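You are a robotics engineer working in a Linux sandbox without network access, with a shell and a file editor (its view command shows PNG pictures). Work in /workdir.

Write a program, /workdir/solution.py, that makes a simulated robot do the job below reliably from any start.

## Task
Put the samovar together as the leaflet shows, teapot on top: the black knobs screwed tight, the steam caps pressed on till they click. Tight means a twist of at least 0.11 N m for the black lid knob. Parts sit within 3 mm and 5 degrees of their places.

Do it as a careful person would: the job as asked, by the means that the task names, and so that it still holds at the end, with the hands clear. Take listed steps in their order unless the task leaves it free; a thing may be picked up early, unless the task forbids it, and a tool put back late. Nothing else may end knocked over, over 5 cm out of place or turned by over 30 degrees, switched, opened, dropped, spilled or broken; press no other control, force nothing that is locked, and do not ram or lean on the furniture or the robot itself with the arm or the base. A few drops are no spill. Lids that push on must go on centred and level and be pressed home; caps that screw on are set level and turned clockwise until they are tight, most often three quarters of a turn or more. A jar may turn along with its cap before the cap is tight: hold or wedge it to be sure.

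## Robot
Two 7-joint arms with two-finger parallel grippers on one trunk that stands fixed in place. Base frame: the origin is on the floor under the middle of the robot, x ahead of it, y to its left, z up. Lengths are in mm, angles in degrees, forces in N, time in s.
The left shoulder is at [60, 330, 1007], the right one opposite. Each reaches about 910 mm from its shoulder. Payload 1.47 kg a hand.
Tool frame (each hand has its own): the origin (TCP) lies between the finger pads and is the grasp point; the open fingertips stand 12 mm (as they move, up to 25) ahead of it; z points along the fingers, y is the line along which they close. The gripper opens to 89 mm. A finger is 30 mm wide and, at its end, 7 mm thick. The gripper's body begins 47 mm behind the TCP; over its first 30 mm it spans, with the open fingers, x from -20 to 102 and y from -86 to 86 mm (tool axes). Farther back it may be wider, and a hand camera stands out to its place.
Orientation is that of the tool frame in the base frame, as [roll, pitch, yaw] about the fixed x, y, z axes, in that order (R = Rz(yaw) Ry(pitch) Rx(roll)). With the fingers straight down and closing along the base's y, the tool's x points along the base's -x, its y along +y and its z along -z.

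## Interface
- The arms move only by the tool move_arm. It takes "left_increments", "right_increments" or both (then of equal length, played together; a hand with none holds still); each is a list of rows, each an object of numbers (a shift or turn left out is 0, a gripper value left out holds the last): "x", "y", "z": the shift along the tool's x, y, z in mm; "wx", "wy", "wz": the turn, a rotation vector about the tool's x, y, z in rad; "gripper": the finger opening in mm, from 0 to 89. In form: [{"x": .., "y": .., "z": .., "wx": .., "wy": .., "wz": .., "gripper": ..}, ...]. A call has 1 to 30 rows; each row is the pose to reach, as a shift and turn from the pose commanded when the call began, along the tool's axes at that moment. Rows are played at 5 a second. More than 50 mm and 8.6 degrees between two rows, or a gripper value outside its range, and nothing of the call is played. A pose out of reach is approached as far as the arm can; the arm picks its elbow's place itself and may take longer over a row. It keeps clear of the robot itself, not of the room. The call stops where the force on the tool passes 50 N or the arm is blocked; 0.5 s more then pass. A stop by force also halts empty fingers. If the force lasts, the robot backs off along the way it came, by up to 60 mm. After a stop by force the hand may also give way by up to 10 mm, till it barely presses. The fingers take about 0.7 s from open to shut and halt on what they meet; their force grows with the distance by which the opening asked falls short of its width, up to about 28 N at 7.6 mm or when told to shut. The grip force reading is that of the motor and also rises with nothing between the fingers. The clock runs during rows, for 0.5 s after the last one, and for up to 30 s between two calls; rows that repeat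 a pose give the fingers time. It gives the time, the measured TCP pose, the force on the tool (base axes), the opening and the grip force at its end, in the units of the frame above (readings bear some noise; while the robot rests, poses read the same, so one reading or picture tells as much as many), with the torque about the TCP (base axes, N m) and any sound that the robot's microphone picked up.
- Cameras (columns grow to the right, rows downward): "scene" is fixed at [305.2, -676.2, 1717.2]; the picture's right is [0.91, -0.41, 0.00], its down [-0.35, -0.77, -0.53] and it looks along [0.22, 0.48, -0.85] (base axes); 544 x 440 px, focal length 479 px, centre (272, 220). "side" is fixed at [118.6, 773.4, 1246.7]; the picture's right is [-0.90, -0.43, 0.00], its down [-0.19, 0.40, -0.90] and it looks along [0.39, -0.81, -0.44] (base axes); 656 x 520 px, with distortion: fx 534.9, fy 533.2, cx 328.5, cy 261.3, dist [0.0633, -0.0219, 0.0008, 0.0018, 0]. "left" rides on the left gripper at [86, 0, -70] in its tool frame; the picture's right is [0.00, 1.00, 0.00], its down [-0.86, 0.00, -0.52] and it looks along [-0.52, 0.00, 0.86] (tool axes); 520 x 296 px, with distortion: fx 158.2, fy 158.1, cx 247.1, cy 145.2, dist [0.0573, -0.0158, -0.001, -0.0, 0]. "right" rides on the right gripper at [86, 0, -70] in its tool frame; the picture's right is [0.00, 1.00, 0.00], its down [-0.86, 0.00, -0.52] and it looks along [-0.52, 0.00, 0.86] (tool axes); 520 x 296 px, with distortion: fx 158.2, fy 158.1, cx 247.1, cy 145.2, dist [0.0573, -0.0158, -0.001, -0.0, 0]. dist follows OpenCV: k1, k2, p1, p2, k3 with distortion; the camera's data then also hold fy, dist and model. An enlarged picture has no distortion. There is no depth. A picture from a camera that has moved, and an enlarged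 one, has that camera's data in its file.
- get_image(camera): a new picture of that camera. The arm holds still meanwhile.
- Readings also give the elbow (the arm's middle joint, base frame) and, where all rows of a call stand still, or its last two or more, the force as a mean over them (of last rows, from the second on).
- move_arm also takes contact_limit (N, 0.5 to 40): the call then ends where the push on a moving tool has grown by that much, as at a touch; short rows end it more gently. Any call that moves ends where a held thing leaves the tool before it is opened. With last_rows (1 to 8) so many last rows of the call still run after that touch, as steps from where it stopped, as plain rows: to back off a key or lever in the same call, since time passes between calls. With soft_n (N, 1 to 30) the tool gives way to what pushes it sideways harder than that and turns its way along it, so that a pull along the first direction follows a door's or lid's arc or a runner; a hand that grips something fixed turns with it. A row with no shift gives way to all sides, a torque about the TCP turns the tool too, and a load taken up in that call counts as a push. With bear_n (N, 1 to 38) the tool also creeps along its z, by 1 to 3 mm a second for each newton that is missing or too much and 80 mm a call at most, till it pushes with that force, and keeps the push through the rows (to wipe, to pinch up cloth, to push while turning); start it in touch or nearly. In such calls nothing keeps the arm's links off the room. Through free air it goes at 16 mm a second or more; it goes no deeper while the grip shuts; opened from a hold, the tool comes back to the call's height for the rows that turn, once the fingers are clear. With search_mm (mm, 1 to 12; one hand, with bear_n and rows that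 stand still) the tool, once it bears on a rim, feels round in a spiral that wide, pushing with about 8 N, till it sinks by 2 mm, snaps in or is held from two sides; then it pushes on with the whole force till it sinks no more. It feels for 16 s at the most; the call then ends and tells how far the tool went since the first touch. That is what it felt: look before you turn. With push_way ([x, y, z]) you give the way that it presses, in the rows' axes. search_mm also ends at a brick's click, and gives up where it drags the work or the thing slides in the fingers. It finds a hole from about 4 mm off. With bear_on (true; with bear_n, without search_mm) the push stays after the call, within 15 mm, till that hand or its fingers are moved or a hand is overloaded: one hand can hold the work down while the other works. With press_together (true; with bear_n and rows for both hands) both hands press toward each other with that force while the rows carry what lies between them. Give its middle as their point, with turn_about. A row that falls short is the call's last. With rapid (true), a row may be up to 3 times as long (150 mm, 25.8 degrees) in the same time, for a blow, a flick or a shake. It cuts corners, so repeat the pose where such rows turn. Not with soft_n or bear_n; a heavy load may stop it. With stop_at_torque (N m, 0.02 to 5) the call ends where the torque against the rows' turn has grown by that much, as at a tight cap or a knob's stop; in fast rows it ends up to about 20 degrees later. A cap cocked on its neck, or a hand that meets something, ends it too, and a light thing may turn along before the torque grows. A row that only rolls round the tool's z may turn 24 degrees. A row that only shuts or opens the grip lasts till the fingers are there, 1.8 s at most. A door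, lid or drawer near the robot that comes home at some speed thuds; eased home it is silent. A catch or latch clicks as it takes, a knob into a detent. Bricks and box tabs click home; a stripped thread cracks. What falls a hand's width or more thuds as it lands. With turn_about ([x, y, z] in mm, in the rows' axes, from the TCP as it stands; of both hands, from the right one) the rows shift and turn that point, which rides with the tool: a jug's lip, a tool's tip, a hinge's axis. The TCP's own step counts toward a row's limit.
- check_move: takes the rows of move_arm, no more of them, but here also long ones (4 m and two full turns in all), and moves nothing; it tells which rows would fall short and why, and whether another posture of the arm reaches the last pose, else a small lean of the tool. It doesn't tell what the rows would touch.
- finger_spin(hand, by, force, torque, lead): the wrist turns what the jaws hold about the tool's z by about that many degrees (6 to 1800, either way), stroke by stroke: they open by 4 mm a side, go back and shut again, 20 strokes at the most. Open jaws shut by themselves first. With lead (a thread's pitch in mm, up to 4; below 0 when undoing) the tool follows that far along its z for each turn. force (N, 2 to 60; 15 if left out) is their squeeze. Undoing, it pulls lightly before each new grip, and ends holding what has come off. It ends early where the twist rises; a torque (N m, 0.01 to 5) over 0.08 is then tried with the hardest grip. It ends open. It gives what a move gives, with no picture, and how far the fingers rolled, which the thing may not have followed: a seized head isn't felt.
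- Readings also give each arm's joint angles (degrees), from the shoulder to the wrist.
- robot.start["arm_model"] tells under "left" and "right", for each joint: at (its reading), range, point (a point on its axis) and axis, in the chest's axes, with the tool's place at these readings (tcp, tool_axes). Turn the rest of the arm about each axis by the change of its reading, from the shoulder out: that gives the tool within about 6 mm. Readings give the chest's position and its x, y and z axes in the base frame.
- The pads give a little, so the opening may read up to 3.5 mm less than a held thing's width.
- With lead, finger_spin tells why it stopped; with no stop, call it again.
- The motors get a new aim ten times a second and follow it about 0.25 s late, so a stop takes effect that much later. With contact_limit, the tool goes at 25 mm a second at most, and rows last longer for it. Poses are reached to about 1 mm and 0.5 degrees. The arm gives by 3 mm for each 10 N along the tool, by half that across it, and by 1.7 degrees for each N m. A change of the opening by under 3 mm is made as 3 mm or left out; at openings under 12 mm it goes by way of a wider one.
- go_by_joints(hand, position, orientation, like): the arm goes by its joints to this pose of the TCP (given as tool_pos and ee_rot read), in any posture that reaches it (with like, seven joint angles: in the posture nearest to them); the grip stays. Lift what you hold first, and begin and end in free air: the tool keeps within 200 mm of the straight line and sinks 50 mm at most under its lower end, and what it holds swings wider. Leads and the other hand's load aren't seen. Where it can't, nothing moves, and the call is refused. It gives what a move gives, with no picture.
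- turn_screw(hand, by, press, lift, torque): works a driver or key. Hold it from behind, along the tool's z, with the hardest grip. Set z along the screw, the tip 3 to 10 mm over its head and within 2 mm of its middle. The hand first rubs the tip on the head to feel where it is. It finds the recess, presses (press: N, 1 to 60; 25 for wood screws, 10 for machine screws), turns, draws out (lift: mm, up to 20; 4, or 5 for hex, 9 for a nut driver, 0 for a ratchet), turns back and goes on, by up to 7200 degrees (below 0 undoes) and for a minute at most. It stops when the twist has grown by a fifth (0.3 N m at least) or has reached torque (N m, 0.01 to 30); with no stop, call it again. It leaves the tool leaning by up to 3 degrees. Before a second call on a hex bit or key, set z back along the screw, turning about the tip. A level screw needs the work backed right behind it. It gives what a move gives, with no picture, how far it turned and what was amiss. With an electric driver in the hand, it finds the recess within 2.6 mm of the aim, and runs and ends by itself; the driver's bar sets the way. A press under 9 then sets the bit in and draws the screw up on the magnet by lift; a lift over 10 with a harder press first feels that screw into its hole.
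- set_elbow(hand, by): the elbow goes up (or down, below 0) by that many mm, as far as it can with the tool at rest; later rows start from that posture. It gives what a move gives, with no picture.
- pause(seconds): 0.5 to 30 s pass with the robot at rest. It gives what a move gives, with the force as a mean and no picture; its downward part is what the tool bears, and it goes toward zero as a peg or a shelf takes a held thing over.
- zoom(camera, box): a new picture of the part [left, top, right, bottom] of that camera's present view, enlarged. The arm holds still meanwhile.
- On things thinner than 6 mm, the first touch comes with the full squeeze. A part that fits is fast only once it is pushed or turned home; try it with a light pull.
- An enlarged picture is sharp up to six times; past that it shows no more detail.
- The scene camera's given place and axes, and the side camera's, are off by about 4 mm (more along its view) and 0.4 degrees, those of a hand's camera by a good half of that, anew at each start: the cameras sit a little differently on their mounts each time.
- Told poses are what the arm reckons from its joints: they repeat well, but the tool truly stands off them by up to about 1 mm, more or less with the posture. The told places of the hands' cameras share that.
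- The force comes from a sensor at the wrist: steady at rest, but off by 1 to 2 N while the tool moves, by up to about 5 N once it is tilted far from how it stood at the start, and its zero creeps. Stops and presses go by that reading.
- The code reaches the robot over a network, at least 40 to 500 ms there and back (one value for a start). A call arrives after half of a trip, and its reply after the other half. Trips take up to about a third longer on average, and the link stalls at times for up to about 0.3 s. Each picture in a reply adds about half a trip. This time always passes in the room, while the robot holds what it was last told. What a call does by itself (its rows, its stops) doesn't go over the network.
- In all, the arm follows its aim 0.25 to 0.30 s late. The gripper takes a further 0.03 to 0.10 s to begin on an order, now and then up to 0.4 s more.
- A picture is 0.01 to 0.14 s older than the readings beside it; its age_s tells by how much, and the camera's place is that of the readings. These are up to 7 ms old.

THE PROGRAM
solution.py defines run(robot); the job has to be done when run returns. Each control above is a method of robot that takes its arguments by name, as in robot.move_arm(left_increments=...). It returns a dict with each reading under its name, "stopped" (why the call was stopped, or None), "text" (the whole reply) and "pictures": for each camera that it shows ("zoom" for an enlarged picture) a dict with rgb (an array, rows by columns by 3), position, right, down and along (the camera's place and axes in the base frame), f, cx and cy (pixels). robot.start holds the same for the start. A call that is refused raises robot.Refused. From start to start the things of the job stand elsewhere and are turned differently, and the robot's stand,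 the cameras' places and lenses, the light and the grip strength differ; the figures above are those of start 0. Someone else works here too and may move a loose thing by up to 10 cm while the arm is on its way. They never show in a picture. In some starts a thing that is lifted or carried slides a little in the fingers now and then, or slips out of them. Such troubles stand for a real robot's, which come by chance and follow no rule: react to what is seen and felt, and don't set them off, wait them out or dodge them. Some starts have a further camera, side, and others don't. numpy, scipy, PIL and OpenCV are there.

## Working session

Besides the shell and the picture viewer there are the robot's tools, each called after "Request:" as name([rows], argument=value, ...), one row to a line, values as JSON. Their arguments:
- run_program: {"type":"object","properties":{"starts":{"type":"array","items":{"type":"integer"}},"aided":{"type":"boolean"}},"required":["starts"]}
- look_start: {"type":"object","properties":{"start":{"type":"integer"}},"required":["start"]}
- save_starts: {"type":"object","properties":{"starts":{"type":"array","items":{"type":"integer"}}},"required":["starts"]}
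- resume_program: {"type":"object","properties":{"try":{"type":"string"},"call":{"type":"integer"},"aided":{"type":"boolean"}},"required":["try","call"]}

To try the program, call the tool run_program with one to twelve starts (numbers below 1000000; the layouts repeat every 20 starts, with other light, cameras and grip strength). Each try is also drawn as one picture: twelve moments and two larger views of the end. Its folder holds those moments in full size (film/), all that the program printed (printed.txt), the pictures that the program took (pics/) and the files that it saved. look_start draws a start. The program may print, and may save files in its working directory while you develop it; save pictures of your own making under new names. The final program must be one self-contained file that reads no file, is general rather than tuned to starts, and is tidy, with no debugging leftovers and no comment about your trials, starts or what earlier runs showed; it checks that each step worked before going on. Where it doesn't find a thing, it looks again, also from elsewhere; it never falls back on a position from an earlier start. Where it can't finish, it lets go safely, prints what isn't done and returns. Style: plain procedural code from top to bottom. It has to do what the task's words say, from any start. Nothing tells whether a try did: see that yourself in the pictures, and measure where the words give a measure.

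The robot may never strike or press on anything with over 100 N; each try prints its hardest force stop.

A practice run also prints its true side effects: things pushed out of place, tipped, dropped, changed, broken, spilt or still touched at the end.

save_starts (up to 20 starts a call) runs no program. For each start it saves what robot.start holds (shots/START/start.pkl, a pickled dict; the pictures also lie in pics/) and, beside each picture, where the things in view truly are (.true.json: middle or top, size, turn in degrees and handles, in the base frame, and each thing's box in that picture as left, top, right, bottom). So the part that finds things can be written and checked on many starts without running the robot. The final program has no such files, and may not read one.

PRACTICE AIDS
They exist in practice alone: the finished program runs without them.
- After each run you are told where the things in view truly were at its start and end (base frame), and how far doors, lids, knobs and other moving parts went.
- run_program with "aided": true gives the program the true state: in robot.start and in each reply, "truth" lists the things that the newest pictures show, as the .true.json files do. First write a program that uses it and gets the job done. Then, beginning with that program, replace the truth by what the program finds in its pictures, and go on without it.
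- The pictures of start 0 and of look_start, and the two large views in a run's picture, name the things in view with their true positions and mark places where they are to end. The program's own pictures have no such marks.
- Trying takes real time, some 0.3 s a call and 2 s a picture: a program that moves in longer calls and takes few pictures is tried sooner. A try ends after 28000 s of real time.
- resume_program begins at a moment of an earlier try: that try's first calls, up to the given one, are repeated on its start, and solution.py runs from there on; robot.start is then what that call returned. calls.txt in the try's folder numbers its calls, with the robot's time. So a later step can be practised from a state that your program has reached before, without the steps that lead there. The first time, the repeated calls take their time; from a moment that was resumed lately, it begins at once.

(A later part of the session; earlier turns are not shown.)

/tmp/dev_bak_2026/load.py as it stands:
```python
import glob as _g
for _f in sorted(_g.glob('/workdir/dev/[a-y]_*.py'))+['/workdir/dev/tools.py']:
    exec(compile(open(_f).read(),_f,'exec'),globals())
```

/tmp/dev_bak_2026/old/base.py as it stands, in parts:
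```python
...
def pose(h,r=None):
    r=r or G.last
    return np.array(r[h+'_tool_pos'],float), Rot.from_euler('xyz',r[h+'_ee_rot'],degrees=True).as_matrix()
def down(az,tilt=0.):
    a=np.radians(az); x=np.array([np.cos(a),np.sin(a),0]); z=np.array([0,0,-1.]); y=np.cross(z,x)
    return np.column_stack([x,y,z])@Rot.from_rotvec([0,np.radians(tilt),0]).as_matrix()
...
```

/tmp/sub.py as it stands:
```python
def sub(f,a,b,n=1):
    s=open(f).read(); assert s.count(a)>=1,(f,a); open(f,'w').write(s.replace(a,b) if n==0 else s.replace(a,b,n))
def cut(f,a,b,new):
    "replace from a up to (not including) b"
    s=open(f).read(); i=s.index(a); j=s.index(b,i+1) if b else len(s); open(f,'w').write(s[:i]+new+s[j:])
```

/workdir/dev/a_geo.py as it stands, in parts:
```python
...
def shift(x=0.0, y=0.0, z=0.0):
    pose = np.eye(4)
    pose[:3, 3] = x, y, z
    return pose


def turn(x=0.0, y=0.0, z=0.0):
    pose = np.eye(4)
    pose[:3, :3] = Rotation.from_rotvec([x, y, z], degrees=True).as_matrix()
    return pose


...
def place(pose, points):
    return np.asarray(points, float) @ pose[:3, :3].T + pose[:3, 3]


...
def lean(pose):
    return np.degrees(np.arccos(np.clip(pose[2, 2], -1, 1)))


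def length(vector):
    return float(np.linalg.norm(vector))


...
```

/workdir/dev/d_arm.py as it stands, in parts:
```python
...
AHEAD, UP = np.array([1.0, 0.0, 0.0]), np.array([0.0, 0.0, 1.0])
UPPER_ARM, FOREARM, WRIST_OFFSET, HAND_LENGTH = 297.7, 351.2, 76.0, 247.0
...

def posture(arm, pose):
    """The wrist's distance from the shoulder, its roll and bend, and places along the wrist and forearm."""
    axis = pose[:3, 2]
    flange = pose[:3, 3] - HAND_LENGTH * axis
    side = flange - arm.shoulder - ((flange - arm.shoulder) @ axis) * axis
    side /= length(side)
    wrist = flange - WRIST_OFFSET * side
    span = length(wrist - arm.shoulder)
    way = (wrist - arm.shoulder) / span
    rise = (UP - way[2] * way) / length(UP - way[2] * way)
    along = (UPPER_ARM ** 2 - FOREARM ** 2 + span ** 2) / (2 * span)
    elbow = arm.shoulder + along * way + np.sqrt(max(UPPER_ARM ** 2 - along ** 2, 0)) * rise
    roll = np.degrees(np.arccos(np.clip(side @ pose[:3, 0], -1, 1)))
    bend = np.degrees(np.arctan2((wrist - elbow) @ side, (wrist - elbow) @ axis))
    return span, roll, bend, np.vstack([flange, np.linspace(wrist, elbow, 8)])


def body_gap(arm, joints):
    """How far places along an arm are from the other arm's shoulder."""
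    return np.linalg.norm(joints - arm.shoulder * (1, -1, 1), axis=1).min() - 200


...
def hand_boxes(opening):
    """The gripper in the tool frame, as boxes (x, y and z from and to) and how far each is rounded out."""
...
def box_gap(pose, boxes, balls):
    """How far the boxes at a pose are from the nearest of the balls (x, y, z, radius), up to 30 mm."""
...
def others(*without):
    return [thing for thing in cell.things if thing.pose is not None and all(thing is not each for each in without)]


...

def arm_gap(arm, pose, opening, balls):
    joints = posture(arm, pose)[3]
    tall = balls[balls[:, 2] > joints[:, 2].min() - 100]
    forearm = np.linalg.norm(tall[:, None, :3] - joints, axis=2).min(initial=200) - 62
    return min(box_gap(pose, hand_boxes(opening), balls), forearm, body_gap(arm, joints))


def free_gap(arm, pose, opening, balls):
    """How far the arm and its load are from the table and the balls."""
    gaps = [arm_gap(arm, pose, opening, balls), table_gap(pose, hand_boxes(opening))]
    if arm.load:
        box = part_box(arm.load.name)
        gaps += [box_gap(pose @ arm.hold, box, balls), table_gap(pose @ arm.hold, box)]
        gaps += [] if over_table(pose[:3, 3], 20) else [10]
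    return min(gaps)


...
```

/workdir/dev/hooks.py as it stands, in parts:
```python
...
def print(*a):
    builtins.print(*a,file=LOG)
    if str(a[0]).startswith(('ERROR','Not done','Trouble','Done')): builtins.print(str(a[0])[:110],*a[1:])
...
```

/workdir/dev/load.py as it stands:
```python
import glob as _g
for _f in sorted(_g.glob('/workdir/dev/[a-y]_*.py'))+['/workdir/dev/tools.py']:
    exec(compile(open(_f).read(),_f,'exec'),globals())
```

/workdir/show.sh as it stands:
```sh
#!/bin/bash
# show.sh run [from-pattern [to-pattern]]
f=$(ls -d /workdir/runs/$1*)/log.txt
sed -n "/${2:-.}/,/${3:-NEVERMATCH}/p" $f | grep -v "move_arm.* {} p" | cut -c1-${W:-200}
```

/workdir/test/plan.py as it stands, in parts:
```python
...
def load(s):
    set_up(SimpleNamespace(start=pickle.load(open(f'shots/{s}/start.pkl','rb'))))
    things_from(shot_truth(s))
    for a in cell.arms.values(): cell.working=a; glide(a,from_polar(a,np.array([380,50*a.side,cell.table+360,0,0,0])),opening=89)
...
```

View /workdir/pics/m.png

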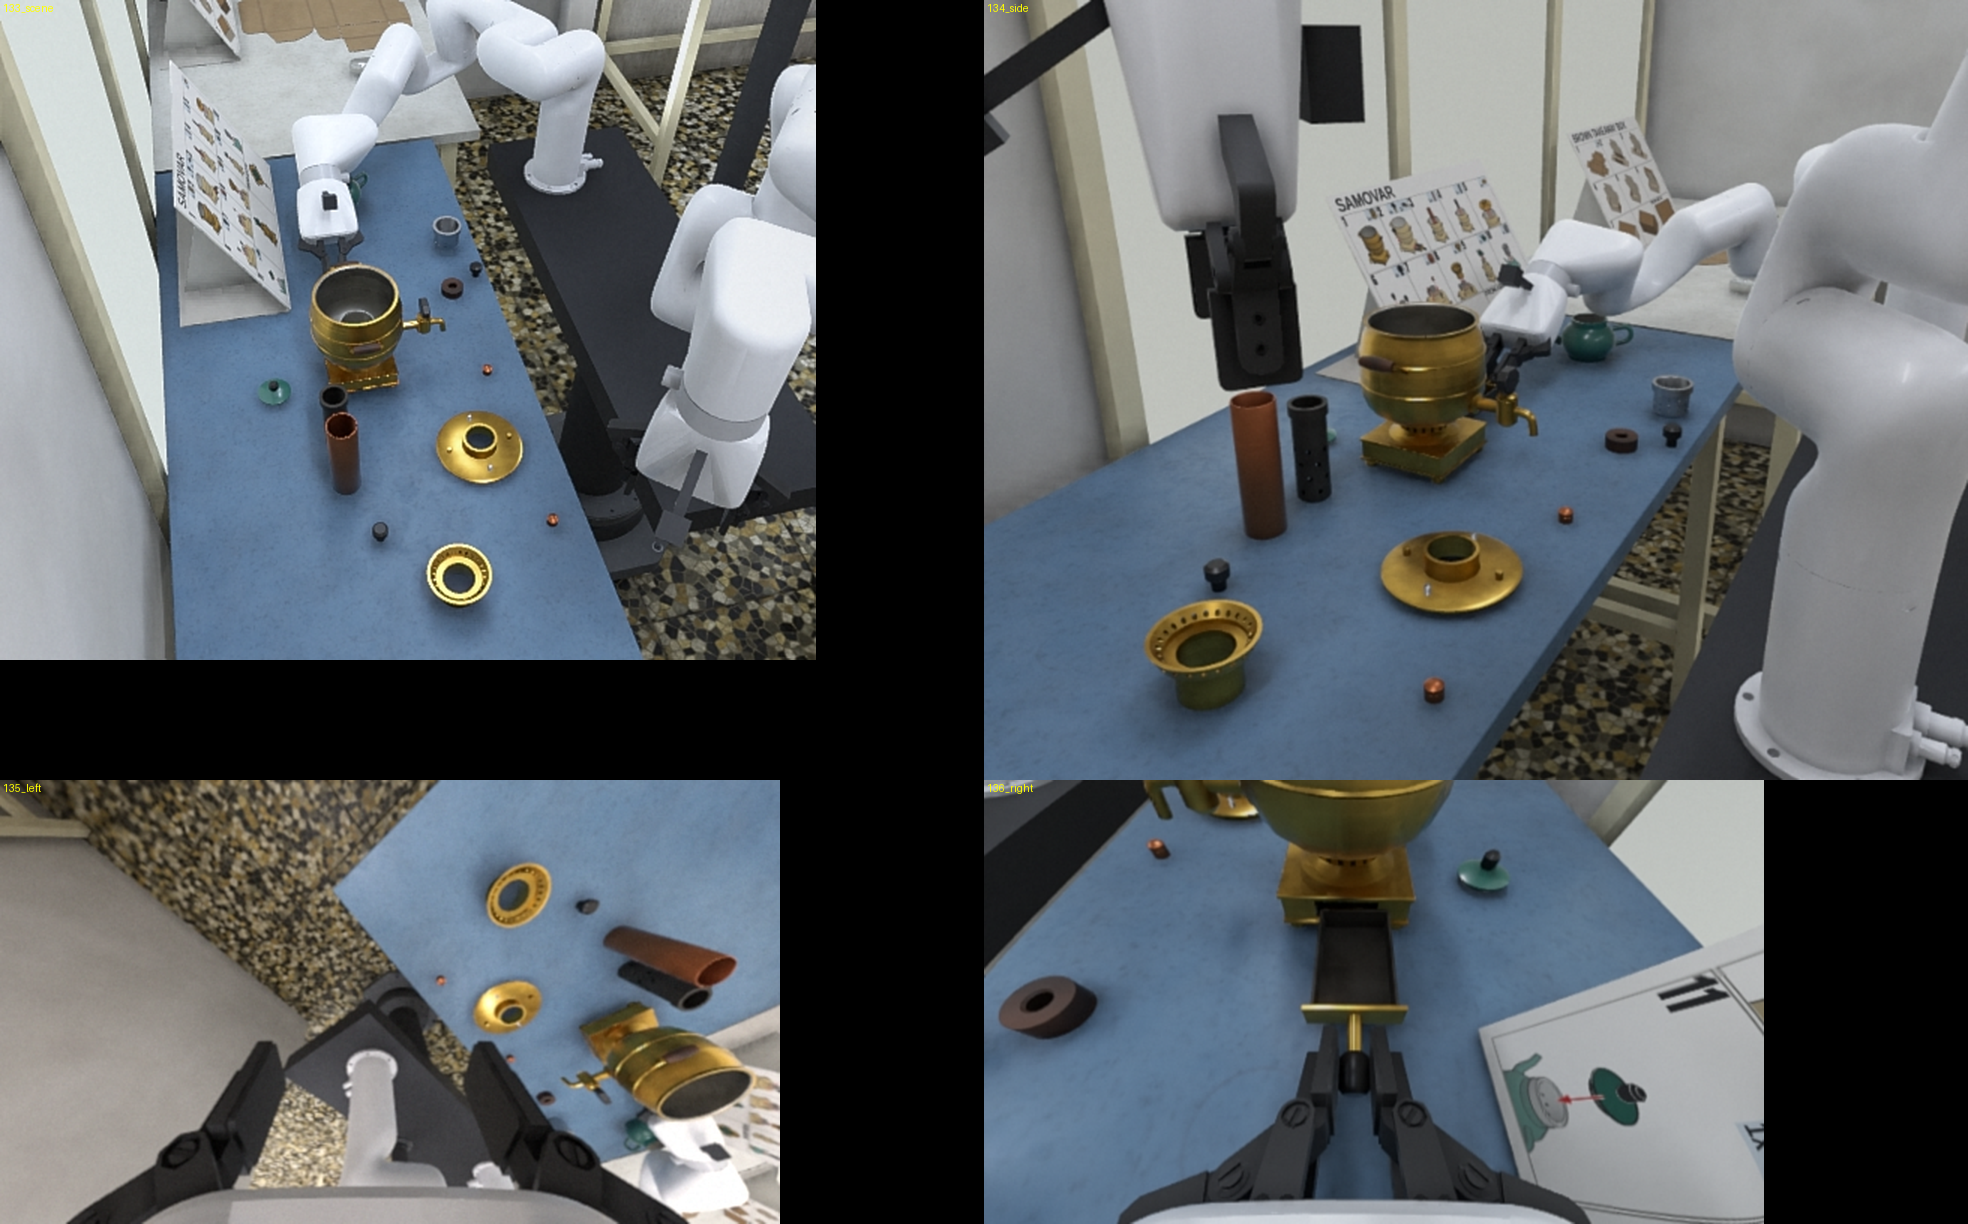

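```bash
cd /workdir && cat > test/fk.py <<'E'
exec(open('dev/load.py').read())
S=pickle.load(open('/workdir/shots/0/start.pkl','rb'))
def fk(hand,q):
    m=S['arm_model'][hand]; T=np.eye(4); pts=[]; axs=[]
    for at,p,a,v in zip(m['at'],m['point'],m['axis'],q):
        p=np.array(p); pts.append(place(T,p)+(0,0,1007)); axs.append(T[:3,:3]@a)
        T=T@shift(*p)@turn(*np.array(a)*(v-at))@shift(*-p)
    return np.array(pts),np.array(axs),place(T,m['tcp'])+(0,0,1007)
ARM={h:SimpleNamespace(side=s,shoulder=np.array([60,330*s,1007.]),shunned=[]) for h,s in(('left',1),('right',-1))}
def pose_of(j):
    P=shift(*j[3]); P[:3,:3]=Rotation.from_euler('xyz',j[4],degrees=True).as_matrix(); return P
if __name__=='__main__':
    rows=[]
    for f in sorted(glob.glob('runs/02[0-3]*/joints.pkl')):
        for j in pickle.load(open(f,'rb')):
            P=pose_of(j); pts,axs,tcp=fk(j[2],j[5]); sp,roll,bend,J=posture(ARM[j[2]],P)
            rows.append((f[5:16],j[0],length(tcp-P[:3,3]),180-lean(P),length(pts[5]-J[1]),pts[5][2],J[1][2],pts[3][2],J[-1][2],length(pts[3]-J[-1]),*j[5]))
    A=np.array([r[2:] for r in rows]); print(len(A),'fk err',A[:,0].max())
    for lo,hi in((0,10),(10,25),(25,45),(45,70),(70,180)):
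        k=(A[:,1]>=lo)&(A[:,1]<hi)
        if k.any(): print(lo,hi,k.sum(),'wrist err',np.percentile(A[k,2],[50,90,99,100]),'dz',np.percentile(A[k,3]-A[k,4],[0,1,10,50,90]),'real z',np.percentile(A[k,3],[0,1,10,50]),'elbow err',np.percentile(A[k,7],[50,90,99]),'elbow z',np.percentile(A[k,5],[0,1,10,50]))
    seen=set()
    for i in np.argsort(A[:,3]):
        if rows[i][0] not in seen and len(seen)<30: seen.add(rows[i][0]); print(rows[i][:2],A[i,1:].round())
E
python test/fk.py | cut -c1-250
```

```text
12956 fk err 1.4932297906837546
0 10 8376 wrist err [ 7.66 30.16 50.57 73.2 ] dz [-8.83 -3.77 -0.8  -0.15  0.96] real z [1005.21 1020.24 1053.75 1202.35] elbow err [ 27.96 125.01 227.3 ] elbow z [1077.31 1137.25 1217.33 1272.07]
10 25 2958 wrist err [13.96 35.58 55.17 74.03] dz [-14.22  -6.17  -0.56   1.18   6.71] real z [ 965.88 1003.22 1048.42 1216.05] elbow err [ 32.13 122.8  259.02] elbow z [1085.49 1148.26 1198.14 1277.04]
25 45 923 wrist err [27.67 43.56 63.21 68.68] dz [-21.43 -16.21  -7.2   10.34  20.03] real z [ 964.61  996.26 1051.24 1227.56] elbow err [ 25.97 224.   405.43] elbow z [ 994.81 1079.55 1176.33 1278.17]
45 70 699 wrist err [42.96 63.17 77.83 82.29] dz [-34.03 -32.33   4.26  27.58  43.5 ] real z [865.44 880.15 928.95 952.87] elbow err [ 66.23 204.31 343.4 ] elbow z [ 966.03  975.29 1106.93 1199.99]
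('023_start64', 111) [  63.   37.  865.  898.  966. 1197.  342.  -69.   95.   71.  119.  -40.   38.  -77.]
('020_start46', 100) [  62.   23.  880.  901. 1000. 1180.  288.  -64.   88.   70.  110.  -26.   41.  -87.]
('022_start63', 817) [  61.    6.  907.  913. 1092. 1245.  300.  -18.  -69.  114.  147.    7.   15.  101.]
('022_start57', 1097) [  62.    6.  907.  912. 1089. 1197.  227.  -87.   69.   62.  116.   -6.   58. -115.]
('022_start60', 148) [  62.    9.  912.  905. 1075. 1129.  137.  -52.   70.   52.   86.   11.   60. -115.]
('023_start68', 100) [  62.    9.  915.  908. 1101. 1165.  165.  -62.   65.   54.  102.   10.   58. -119.]
('023_start65', 128) [  62.    6.  917.  912. 1097. 1159.  158.  -70.   66.   53.   98.    7.   64. -120.]
('023_start74', 125) [  62.   14.  918.  907. 1103. 1147.  130.  -55.   64.   48.   94.   18.   60. -121.]
('023_start70', 131) [  62.   19.  924.  909. 1149. 1202.  165.  -69.   55.   53.  120.   20.   50. -127.]
('020_start45', 100) [  62.   35.  933.  908. 1175. 1190.   95.  -55.   47.   38.  112.   39.   56. -137.]
('020_start48', 104) [  62.   32.  933.  910. 1160. 1167.   65.  -42.   50.   28.  100.   38.   67. -137.]
('020_start55', 104) [  62.   32.  935.  912. 1188. 1211.  114.  -61.   45.   44.  123.   34.   54. -139.]
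('020_start44', 103) [  62.   47.  935.  901. 1185. 1199.   96.  -34.   45.   38.  117.   55.   46. -141.]
('020_start50', 104) [  62.   37.  936.  911. 1191. 1202.   85.  -52.   43.   35.  118.   40.   58. -141.]
('023_start75', 102) [  62.   40.  939.  912. 1205. 1211.   73.  -51.   40.   33.  122.   43.   59. -145.]
('020_start42', 102) [  62.   27.  940.  924. 1197. 1205.   68.  -71.   41.   30.  116.   25.   74. -147.]
('023_start73', 110) [  63.   48.  940.  902. 1165. 1178.   90.  -21.   50.   37.  105.   59.   43. -135.]
('020_start43', 136) [  62.   46.  940.  910. 1213. 1209.   34.  -38.   37.   19.  120.   51.   66. -150.]
('023_start67', 147) [  62.   48.  941.  909. 1223. 1222.   52.  -43.   34.   27.  128.   52.   60. -151.]
('020_start51', 105) [  62.   44.  942.  914. 1224. 1228.   69.  -55.   34.   34.  131.   45.   59. -150.]
('023_start71', 101) [  62.   44.  943.  914. 1226. 1228.   63.  -53.   34.   32.  131.   46.   60. -150.]
('022_start58', 958) [  62.   65.  944.  902. 1245. 1233.   21.   11.   27.  -10.  136.  -77.   59.  159.]
('023_start62', 111) [  62.   34.  944.  924. 1207. 1205.   36.  -61.   38.   19.  116.   32.   77. -152.]
('020_start52', 125) [  62.   53.  945.  912. 1237. 1232.   41.  -39.   30.   24.  133.   58.   59. -155.]
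('023_start72', 122) [  62.   57.  945.  911. 1242. 1232.   16.  -24.   28.    9.  133.   63.   65. -158.]
('023_start69', 102) [  63.   43.  947.  917. 1172. 1166.   10.  -25.   46.    8.   97.   54.   75. -142.]
('022_start56', 535) [  61.   61.  948.  909. 1223. 1221.   74.   49.   34.   24.  125.  -76.   78.  158.]
('020_start47', 150) [  62.   62.  948.  914. 1240. 1237.   74.    6.   29.  -25.  134.   70.   79. -165.]
('022_start66', 411) [  55.    9.  974.  982. 1140. 1273.  272.  -43.  -61.  104.  142.   10.   18.   83.]
('022_start61', 101) [  45.   16. 1015. 1004. 1216. 1270.  168.  113.  -41. -109.  134.   16.   17.  -90.]
```

```bash
cd /workdir && cat > /tmp/t1.py <<'E'
__name__='x'
exec(open('test/fk.py').read())
import matplotlib; matplotlib.use('Agg'); import matplotlib.pyplot as plt
R=[]
for f in sorted(glob.glob('runs/02[0-3]*/joints.pkl')):
    for j in pickle.load(open(f,'rb')):
        P=pose_of(j); pts,axs,tcp=fk(j[2],j[5]); arm=ARM[j[2]]
        w=pts[5]; way=(w-arm.shoulder)/length(w-arm.shoulder); rise=UP-way[2]*way; rise/=length(rise); out=np.cross(way,rise)
        e=pts[3]-arm.shoulder; phi=np.degrees(np.arctan2(e@out,e@rise))
        R.append((P[:3,2]@out,phi,180-lean(P),w[2]))
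R=np.array(R); fig,ax=plt.subplots(1,2,figsize=(16,7)); s=ax[0].scatter(R[:,0],R[:,1],c=R[:,3],s=5,vmax=1150); plt.colorbar(s); ax[0].grid()
k=R[:,3]<1010; s=ax[1].scatter(R[k,0],R[k,1],c=R[k,3],s=9); plt.colorbar(s); ax[1].grid(); plt.savefig('pics/m.png',dpi=90)
E
python /tmp/t1.py 2>&1 | tail -3
```

```text
    import matplotlib; matplotlib.use('Agg'); import matplotlib.pyplot as plt
    ^^^^^^^^^^^^^^^^^
ModuleNotFoundError: No module named 'matplotlib'
```

View /workdir/pics/m.png

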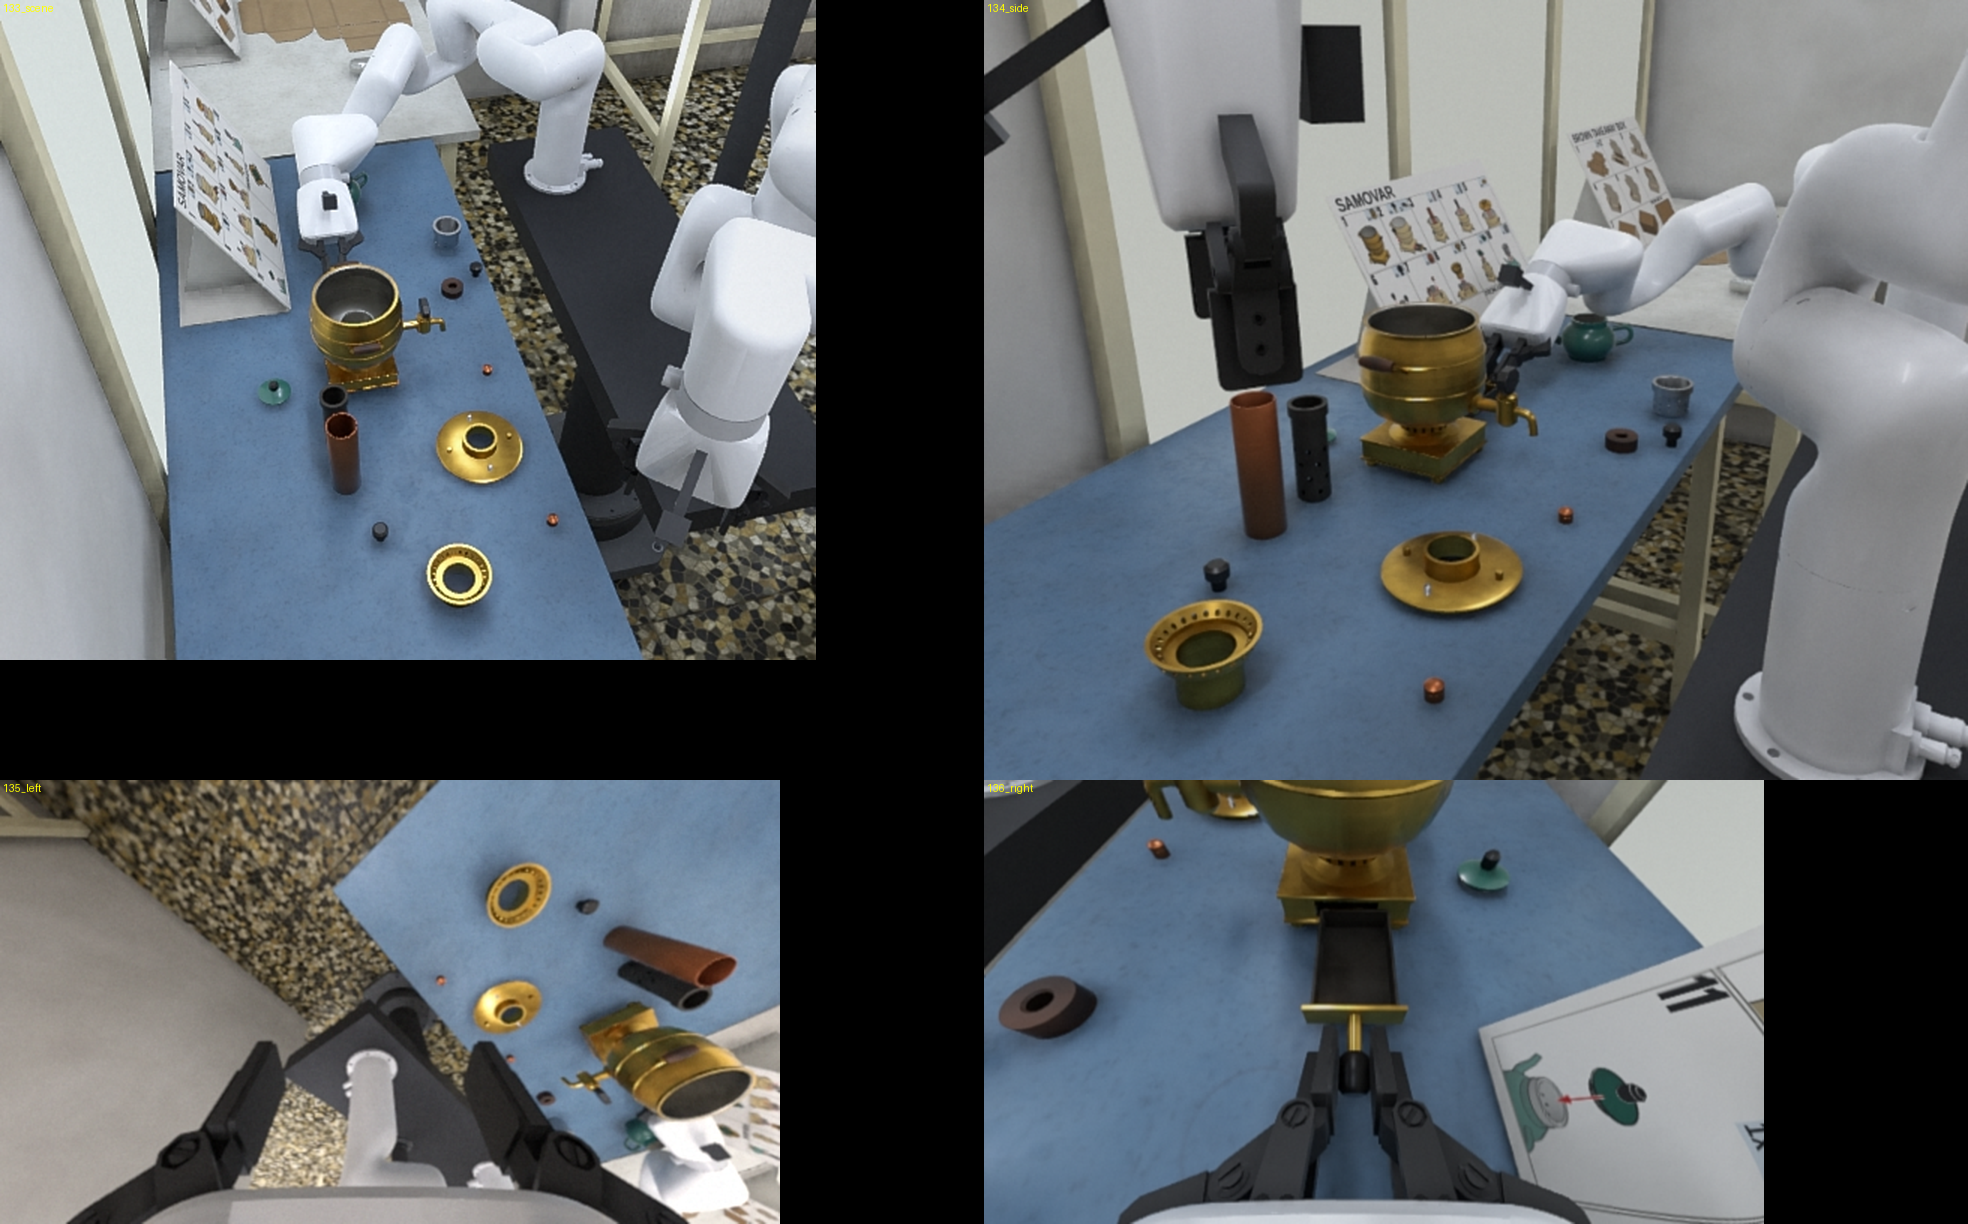

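```bash
cd /workdir && cat > /tmp/t1.py <<'E'
__name__='x'
exec(open('test/fk.py').read())
R=[]
for f in sorted(glob.glob('runs/02[0-3]*/joints.pkl')):
    for j in pickle.load(open(f,'rb')):
        P=pose_of(j); pts,axs,tcp=fk(j[2],j[5]); arm=ARM[j[2]]
        w=pts[5]; way=(w-arm.shoulder)/length(w-arm.shoulder); rise=UP-way[2]*way; rise/=length(rise); out=np.cross(way,rise)
        e=pts[3]-arm.shoulder; phi=np.degrees(np.arctan2(e@out,e@rise))
        R.append((P[:3,2]@out,phi,180-lean(P),w[2]))
R=np.array(R); I=Image.new('RGB',(900,600),'white'); D=ImageDraw.Draw(I)
for a in range(-120,121,30): D.line([0,300-a*2.3,900,300-a*2.3],fill='#ddd'); D.text((0,300-a*2.3),str(a),fill='black')
for a in np.arange(-1,1.1,.25): D.line([450+a*430,0,450+a*430,600],fill='#ddd'); D.text((450+a*430,585),'%.2f'%a,fill='black')
for s,phi,t,z in R[np.argsort(-R[:,3])]:
    x,y=450+s*430,300-phi*2.3; D.ellipse([x-1.5,y-1.5,x+1.5,y+1.5],fill='red' if z<930 else 'orange' if z<1010 else 'green' if z<1100 else '#99f')
I.save('pics/m.png')
E
python /tmp/t1.py 2>&1 | tail -3
```

```text
(no output)
```

View /workdir/pics/m.png

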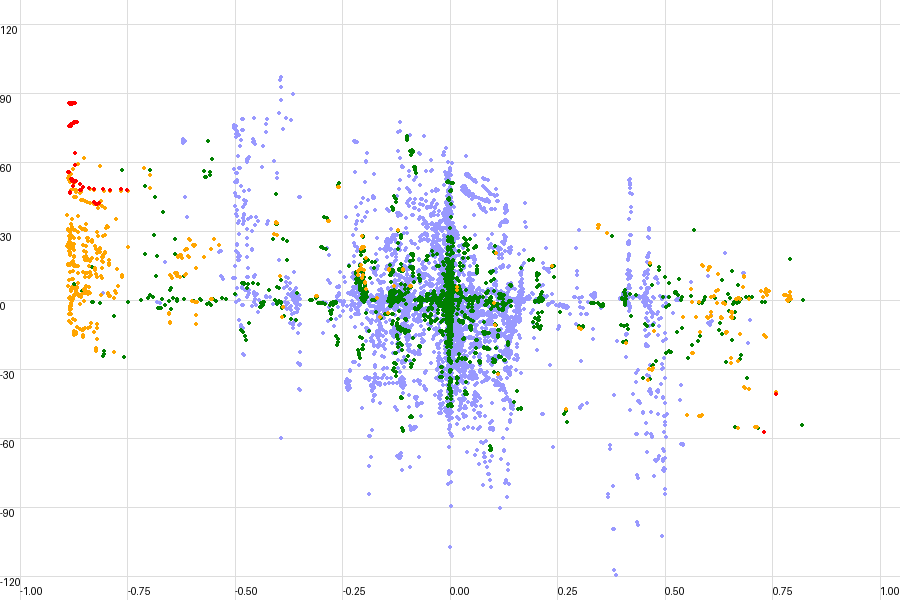

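```bash
cd /workdir && python - <<'E'
exec(open('/tmp/sub.py').read())
f='dev/d_arm.py'
cut(f,'def posture(arm, pose):','def body_gap','''def square_to(axis, vector):
    """The direction of a vector's part at right angles to an axis."""
    part = vector - (vector @ axis) * axis
    return part / length(part)


def posture(arm, pose):
    """The wrist's distance from the shoulder, its roll and bend, and places along the wrist and forearm."""
    axis = pose[:3, 2]
    flange = pose[:3, 3] - HAND_LENGTH * axis
    side = square_to(axis, flange - arm.shoulder)
    wrist = flange - WRIST_OFFSET * side
    span = length(wrist - arm.shoulder)
    way = (wrist - arm.shoulder) / span
    along = (UPPER_ARM ** 2 - FOREARM ** 2 + span ** 2) / (2 * span)
    elbow = arm.shoulder + along * way + np.sqrt(max(UPPER_ARM ** 2 - along ** 2, 0)) * square_to(way, UP)
    roll = np.degrees(np.arccos(np.clip(side @ pose[:3, 0], -1, 1)))
    bend = np.degrees(np.arctan2((wrist - elbow) @ side, (wrist - elbow) @ axis))
    return span, roll, bend, np.vstack([flange, np.linspace(wrist, elbow, 8)])


def drooping(arm, pose, joints):
    """Those places with the elbow swung out, as it may be when the tool points sideways."""
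    axis, way = pose[:3, 2], (joints[1] - arm.shoulder) / length(joints[1] - arm.shoulder)
    swing = turn(*-100 * way * (axis @ np.cross(way, square_to(way, UP))))
    elbow = arm.shoulder + place(swing, joints[-1] - arm.shoulder)
    return np.linspace(joints[0] - WRIST_OFFSET * square_to(axis, joints[0] - elbow), elbow, 8)


''')
cut(f,'def arm_gap(','def free_gap','''def arm_gap(arm, pose, opening, balls):
    joints = posture(arm, pose)[3]
    places = np.vstack([joints, drooping(arm, pose, joints)]) if lean(pose) < 145 else joints
    tall = balls[balls[:, 2] > places[:, 2].min() - 100]
    forearm = np.linalg.norm(tall[:, None, :3] - places, axis=2).min(initial=200) - 62
    return min(box_gap(pose, hand_boxes(opening), balls), forearm, body_gap(arm, joints))


''')
E
cat > /tmp/t1.py <<'E'
__name__='x'
exec(open('test/fk.py').read())
out=[]
for f in sorted(glob.glob('runs/02[0-3]*/joints.pkl')):
    best=None
    for j in pickle.load(open(f,'rb')):
        P=pose_of(j); pts,axs,tcp=fk(j[2],j[5]); arm=ARM[j[2]]
        if pts[5][2]<935 and (best is None or pts[5][2]<best[0]):
            J=posture(arm,P)[3]; Dr=drooping(arm,P,J); best=(pts[5][2],f[5:16],pts[5].round(),Dr[0].round(),pts[3].round(),Dr[-1].round())
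    if best: print(*best[1:])
E
python /tmp/t1.py; cat test/plan.py
```

```text
020_start45 [ 480. -510.  933.] [ 454. -530.  891.] [ 225. -512. 1175.] [ 133. -618.  993.]
020_start46 [ 509. -393.  880.] [ 510. -392.  882.] [ 233. -572. 1000.] [ 227. -574.  971.]
020_start48 [ 534. -495.  933.] [ 513. -516.  897.] [ 267. -480. 1160.] [ 189. -598. 1000.]
020_start55 [ 445. -482.  935.] [ 420. -504.  895.] [ 204. -517. 1188.] [ 113. -623. 1010.]
022_start57 [419. 576. 907.] [416. 580. 900.] [ 120.  610. 1089.] [  96.  624. 1033.]
022_start60 [ 578. -495.  912.] [ 572. -505.  893.] [ 269. -531. 1075.] [ 239. -567.  980.]
022_start63 [ 61.  38. 907.] [ 47.  38. 883.] [-192.  196. 1092.] [-219.  229.  990.]
023_start64 [ 472. -369.  865.] [ 470. -364.  876.] [ 212. -583.  966.] [ 215. -581.  968.]
023_start65 [ 498. -584.  917.] [ 491. -592.  901.] [ 197. -579. 1097.] [ 160. -610. 1012.]
023_start68 [ 520. -506.  915.] [ 512. -518.  895.] [ 227. -558. 1101.] [ 188. -598.  998.]
023_start70 [ 453. -489.  924.] [ 438. -506.  892.] [ 192. -556. 1149.] [ 128. -620. 1003.]
023_start74 [ 550. -512.  918.] [ 540. -526.  894.] [ 252. -536. 1103.] [ 209. -587.  987.]
"""plan.py layout... ; env SEED shuffles parts by up to 10 cm; plans and routes, no robot"""
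import os
exec(open('dev/load.py').read())
LOW=[]
def glide(arm,*corners,opening=None,**o):
    if opening is not None: arm.opening=opening
    arm.pose=arm.aim=corners[-1]; arm.joints=np.zeros(7); arm.joints[6]=arm.side*to_polar(arm,arm.pose)[3]
_fr=free_route
def free_route(arm,goal,opening):
    t=time.time(); r=_fr(arm,goal,opening); b=scenery(arm.load); g=min(free_gap(arm,p,opening,b) for p in r[:-1] or r)
    LOW.append((g,time.time()-t)); return r
def act(m):
    arm,th,grip=m.arm,m.thing,m.grip; th.pose=m.start; arm.grip=grip
    travel(arm,th.pose@grip.over,grip.wide)
    arm.load,arm.hold=th,inverse(grip.pose); glide(arm,th.pose@grip.away,opening=grip.width)
    if m.goal.host: travel(arm,peeking(m.goal,drawn_out(m.goal,m.end,m.goal.entry+15)@grip.pose))
    else: travel(arm,raised(m.end,LIFT)@grip.pose)
    th.pose=m.end; arm.load=None
    glide(arm,backed(m.end@grip.pose,length(grip.near[:3,3]-grip.pose[:3,3])+25),opening=grip.slack)
def shuffle(rng,things):
    for th in things:
        for _ in range(50):
            a=rng.uniform(0,6.28); r=rng.uniform(40,100); p=shift(r*np.cos(a),r*np.sin(a))@th.pose
            c=place(p,CLOUDS[th.name])
            if cKDTree(scenery(th)[:,:2]).query(c[:,:2])[0].min()>12 and over_table(p[:3,3],50) and p[0,3]<cell.top[1,0]-90: th.pose=p; break
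def load(s):
    set_up(SimpleNamespace(start=pickle.load(open(f'shots/{s}/start.pkl','rb'))))
    things_from(shot_truth(s))
    for a in cell.arms.values(): cell.working=a; glide(a,from_polar(a,np.array([380,50*a.side,cell.table+360,0,0,0])),opening=89)
if __name__=='__main__':
  for s in map(int,sys.argv[1:]):
    load(s); out=[]; t0=time.time(); LOW.clear()
    if os.environ.get('SEED'): shuffle(np.random.default_rng(s+100*int(os.environ['SEED'])),[t for t in cell.things if t.name in PARTS])
    for task in LEAFLET[:int(os.environ.get("N",13))]:
        c=[t for t in cell.things if t.name==task.name and not t.fitted]
        goal=goal_of(task)
        if c:
            th=c[0]
            for k in range(6):
                try: p=next_move(th,goal)
                except Trouble: out.append(task.name+':NONE'); break
                if p.goal is not goal: out.append(f"{p.thing.name}:{p.arm.hand[0]}{np.degrees(np.arcsin(p.grip.pose[2,0])):.0f}"+'->%d,%d'%tuple(p.end[:2,3]-cell.boiler.pose[:2,3]))
                try: act(p)
                except Trouble as e:
                    out.append(f'{p.thing.name}:ROUTE'+('+' if p.arm.load else '')); p.arm.load=None; p.thing.pose=p.start
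                    glide(p.arm,from_polar(p.arm,np.array([380,50*p.arm.side,cell.table+360,0,0,0])))
                    if sum('ROUTE' in o for o in out)>1: break
                    continue
                if p.goal is goal: break
            else: out.append(task.name+':LOOP')
        else: th=SimpleNamespace(name=task.name); cell.things.append(th); out.append(task.name+':unseen')
        th.pose=goal.pose; th.fitted=True
    print(s,cell.boiler.pose[:2,3].round(),' '.join(out),'| gap %.0f slowest %.0fs all %.0fs'%(min(g for g,t in LOW),max(t for g,t in LOW),time.time()-t0),flush=True)
```

```bash
cd /workdir && cat > /tmp/t1.py <<'E'
__name__='x'
exec(open('test/fk.py').read())
for run,calls in (('023_start64',(98,100,101,103,105)),('020_start46',(100,104,108,111,112))):
    st,_=pickle.load(open(f'runs/{run}/state_1.pkl','rb')); vars(cell).update(st)
    for j in pickle.load(open(f'runs/{run}/joints.pkl','rb')):
        if j[0] in calls:
            P=pose_of(j); pts,axs,tcp=fk(j[2],j[5]); arm=cell.arms[j[2]]; J=posture(arm,P)[3]; Dr=drooping(arm,P,J)
            real=np.linspace(pts[5],pts[3],8)
            g=[(round(cKDTree(place(t.pose,CLOUDS[t.name])).query(real)[0].min()),round(cKDTree(place(t.pose,CLOUDS[t.name])).query(Dr)[0].min()),t.name,t.pose[:2,3].round()) for t in others() if t.name not in('pan','boiler')]
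            print(run,j[0],pts[5].round(),axs[5].round(2),sorted(g,key=lambda a:a[0])[:2])
E
python /tmp/t1.py; W=170 ./show.sh 020_start46 "STEP pan" "state 2" | head -30
```

```text
023_start64 98 [ 470. -388.  891.] [-0.25  0.46  0.86] [(93, 103, 'teapot', array([ 502., -341.])), (219, 227, 'leaflet', array([ 634., -281.]))]
023_start64 100 [ 470. -386.  877.] [-0.23  0.46  0.86] [(80, 89, 'teapot', array([ 502., -341.])), (212, 219, 'leaflet', array([ 634., -281.]))]
023_start64 101 [ 471. -369.  867.] [-0.24  0.46  0.86] [(67, 77, 'teapot', array([ 502., -341.])), (206, 214, 'leaflet', array([ 634., -281.]))]
023_start64 103 [ 472. -371.  908.] [-0.31  0.45  0.84] [(107, 117, 'teapot', array([ 502., -341.])), (228, 237, 'leaflet', array([ 634., -281.]))]
023_start64 105 [ 475. -340.  883.] [-0.32  0.44  0.84] [(80, 92, 'teapot', array([ 502., -341.])), (212, 221, 'leaflet', array([ 634., -281.]))]
020_start46 100 [ 509. -393.  880.] [-0.04  0.47  0.88] [(97, 99, 'strainer', array([ 519., -426.])), (102, 103, 'teapot', array([ 448., -283.]))]
020_start46 108 [ 471. -285.  883.] [-0.19  0.45  0.87] [(80, 80, 'teapot', array([ 448., -283.])), (156, 152, 'strainer', array([ 519., -426.]))]
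020_start46 111 [ 471. -285.  883.] [-0.19  0.45  0.87] [(80, 80, 'teapot', array([ 448., -283.])), (156, 152, 'strainer', array([ 519., -426.]))]
020_start46 112 [ 471. -326.  904.] [-0.17  0.46  0.87] [(104, 103, 'teapot', array([ 448., -283.])), (147, 146, 'strainer', array([ 519., -426.]))]
STEP pan relay  right [580.6 -228.7 768.9 | az -89.5 lean 12.0] [585.4 -104.1 768.9 | az -89.9 lean 12.0] [  29.   14.   17.  107.   -5.   60. -132.] real 500
  fit9 #83 locate pan share 0.82 d[ 0.02 -0.5   0.06  0.    0.   -0.03] -> [580.7 -233.3 740.0 | az -89.5 lean 0.0]
    #85 t238 move_arm right n2 {'contact_limit': 3} p[580.3, -229.2, 768.4] F[0.0, 0.0, -0.2] T[-0.02, 0.01, 0.0] o66.1 g0.1  
  fit10 #88 check_hold pan share 0.77 d[ 0.29 -0.34  0.32 -0.37 -0.01  0.12] -> [580.8 -233.6 770.6 | az -89.4 lean 0.4]
  fit11 #90 check_hold pan share 0.79 d[-0.05 -0.09  0.06 -0.06  0.07  0.12] -> [585.2 -107.9 761.7 | az -89.8 lean 0.1]
    #92 t247 move_arm right n4 {'contact_limit': 2} p[585.1, -103.4, 768.4] F[0.1, 0.4, -0.5] T[-0.09, -0.04, 0.01] o50.7 g28.4 stopped in row 4 (right hand): touch 
STEP pan final  right [585.7 -172.9 767.8 | az 90.2 lean 62.0] [545.4 -59.1 781.0 | az 90.1 lean 62.0] [ -7.  30.  28. 109.  -2.  40. 109.] real 522
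  fit12 #97 locate pan share 0.78 d[-0.28 -0.47  0.    0.    0.   -0.08] -> [585.1 -108.6 739.9 | az -89.9 lean 0.0]
    #99 t262 move_arm right n2 {'contact_limit': 3} p[584.9, -173.1, 767.2] F[0.2, -0.1, -0.6] T[0.08, 0.01, 0.03] o31.9 g0.1  
  fit13 #102 check_hold pan share 0.85 d[ 0.08  0.09  0.03 -0.47  0.19 -0.32] -> [584.5 -108.7 769.8 | az -90.3 lean 0.5]
  fit14 #104 sight pan share 0.81 d[-0.36 -0.29  0.32  0.    0.   -0.15] -> [544.9 -13.1 762.2 | az -0.1 lean 0.0]
  fit15 #105 check_hold pan share 0.79 d[-0.04 -0.03  0.01 -0.06 -0.11 -0.03] -> [545.3 -93.4 753.3 | az -90.1 lean 0.1]
    #107 t275 move_arm right n12 {'contact_limit': 4} p[546.2, -59.9, 780.4] F[-0.9, -0.5, -1.5] T[0.0, 0.0, 0.0] o16.8 g27.7 stopped in row 12 (right hand): touch 
  fit16 #109 sight pan share 0.65 d[ 0.34 -0.31  0.42  0.    0.    0.44] -> [545.3 -13.5 762.3 | az 0.4 lean 0.0]
  fit17 #110 seen_pose pan share 0.75 d[ 0.75  0.09 -0.8  -0.08  0.04 -0.52] -> [545.9 5.2 752.3 | az -90.2 lean 0.1]
  fit18 #113 seen_pose pan share 0.75 d[ 1.01 -0.43 -0.66 -0.64  0.13 -0.79] -> [546.2 4.7 752.5 | az -90.4 lean 0.6]
  == state 2 at call 113
```

```bash
cd /workdir && python - <<'E'
exec(open('/tmp/sub.py').read())
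f='dev/d_arm.py'
cut(f,'def drooping(','def body_gap','''def drooping(arm, pose, joints):
    """Those places when the tool points sideways and the elbow swings out; the wrist's housing then hangs down."""
    axis, way = pose[:3, 2], (joints[1] - arm.shoulder) / length(joints[1] - arm.shoulder)
    sideways = axis @ np.cross(way, square_to(way, UP))
    elbow = arm.shoulder + place(turn(*-100 * sideways * way), joints[-1] - arm.shoulder)
    wrist = joints[0] - WRIST_OFFSET * square_to(axis, joints[0] - elbow)
    return np.linspace(wrist - 42 * abs(sideways) * UP, elbow, 8)


''')
E
export OMP_NUM_THREADS=1; (N=2 timeout 550 python test/plan.py 0 1 2 3 4 5 6 7 8 9 > /tmp/p1.txt 2>&1 &) ; N=2 timeout 550 python test/plan.py 10 11 12 13 14 15 16 17 18 19 > /tmp/p2.txt 2>&1; sleep 20; cat /tmp/p1.txt /tmp/p2.txt | cut -c1-200
```

```text
0 [645. -60.] pan:r-12->0,-168 | gap 15 slowest 2s all 4s
1 [545. -60.] teapot:r0->141,-13 pan:r-12->0,-168 | gap 18 slowest 1s all 11s
2 [495.  40.] strainer:r0->-94,-508 teapot:r-24->-197,-267 | gap 15 slowest 0s all 7s
3 [495. -60.] pan:r12->0,-208 | gap 15 slowest 0s all 4s
4 [545.  90.] teapot:r0->-2,-551 pan:r-12->0,-168 | gap 15 slowest 0s all 7s
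5 [545. -10.] strainer:r0->-3,-541 teapot:r-16->-213,-432 | gap 15 slowest 0s all 7s
6 [545.  40.] teapot:r-8->-196,-263 pan:r-12->0,-168 | gap 15 slowest 0s all 8s
7 [445. -10.] teapot lid:r-8->-88,-204 pan:r-12->0,-168 | gap 15 slowest 1s all 6s
8 [545. -10.] strainer:r0->36,-539 teapot:r-16->-215,-321 | gap 16 slowest 1s all 8s
9 [ 595. -110.] teapot:r0->-216,-381 | gap 12 slowest 3s all 11s
10 [495. -60.] pan:r-12->20,-168 | gap 26 slowest 1s all 3s
11 [445. -60.] teapot:r-24->-189,-404 pan:r-12->0,-168 | gap 15 slowest 0s all 6s
12 [445. -10.] strainer:r0->9,-502 teapot:r-32->-185,-258 | gap 15 slowest 0s all 6s
13 [595.  40.] strainer:r0->24,-508 teapot:r0->-205,-268 pan:r12->0,-208 | gap 13 slowest 0s all 13s
14 [595. -60.] teapot lid:r0->-108,-136 pan:r24->20,-188 | gap 15 slowest 0s all 6s
15 [495. -60.] pan:r-12->0,-168 | gap 24 slowest 0s all 3s
16 [595. -60.] pan:r24->-220,-8 | gap 12 slowest 2s all 5s
17 [445.  40.] pan:r-12->-100,-388 | gap 15 slowest 1s all 4s
18 [545.  90.] strainer:r0->38,-450 teapot:r-16->-216,-342 pan:r-12->0,-168 | gap 15 slowest 0s all 9s
19 [545.  40.] teapot:r-8->-183,-281 pan:r0->0,-168 | gap 12 slowest 0s all 10s
```

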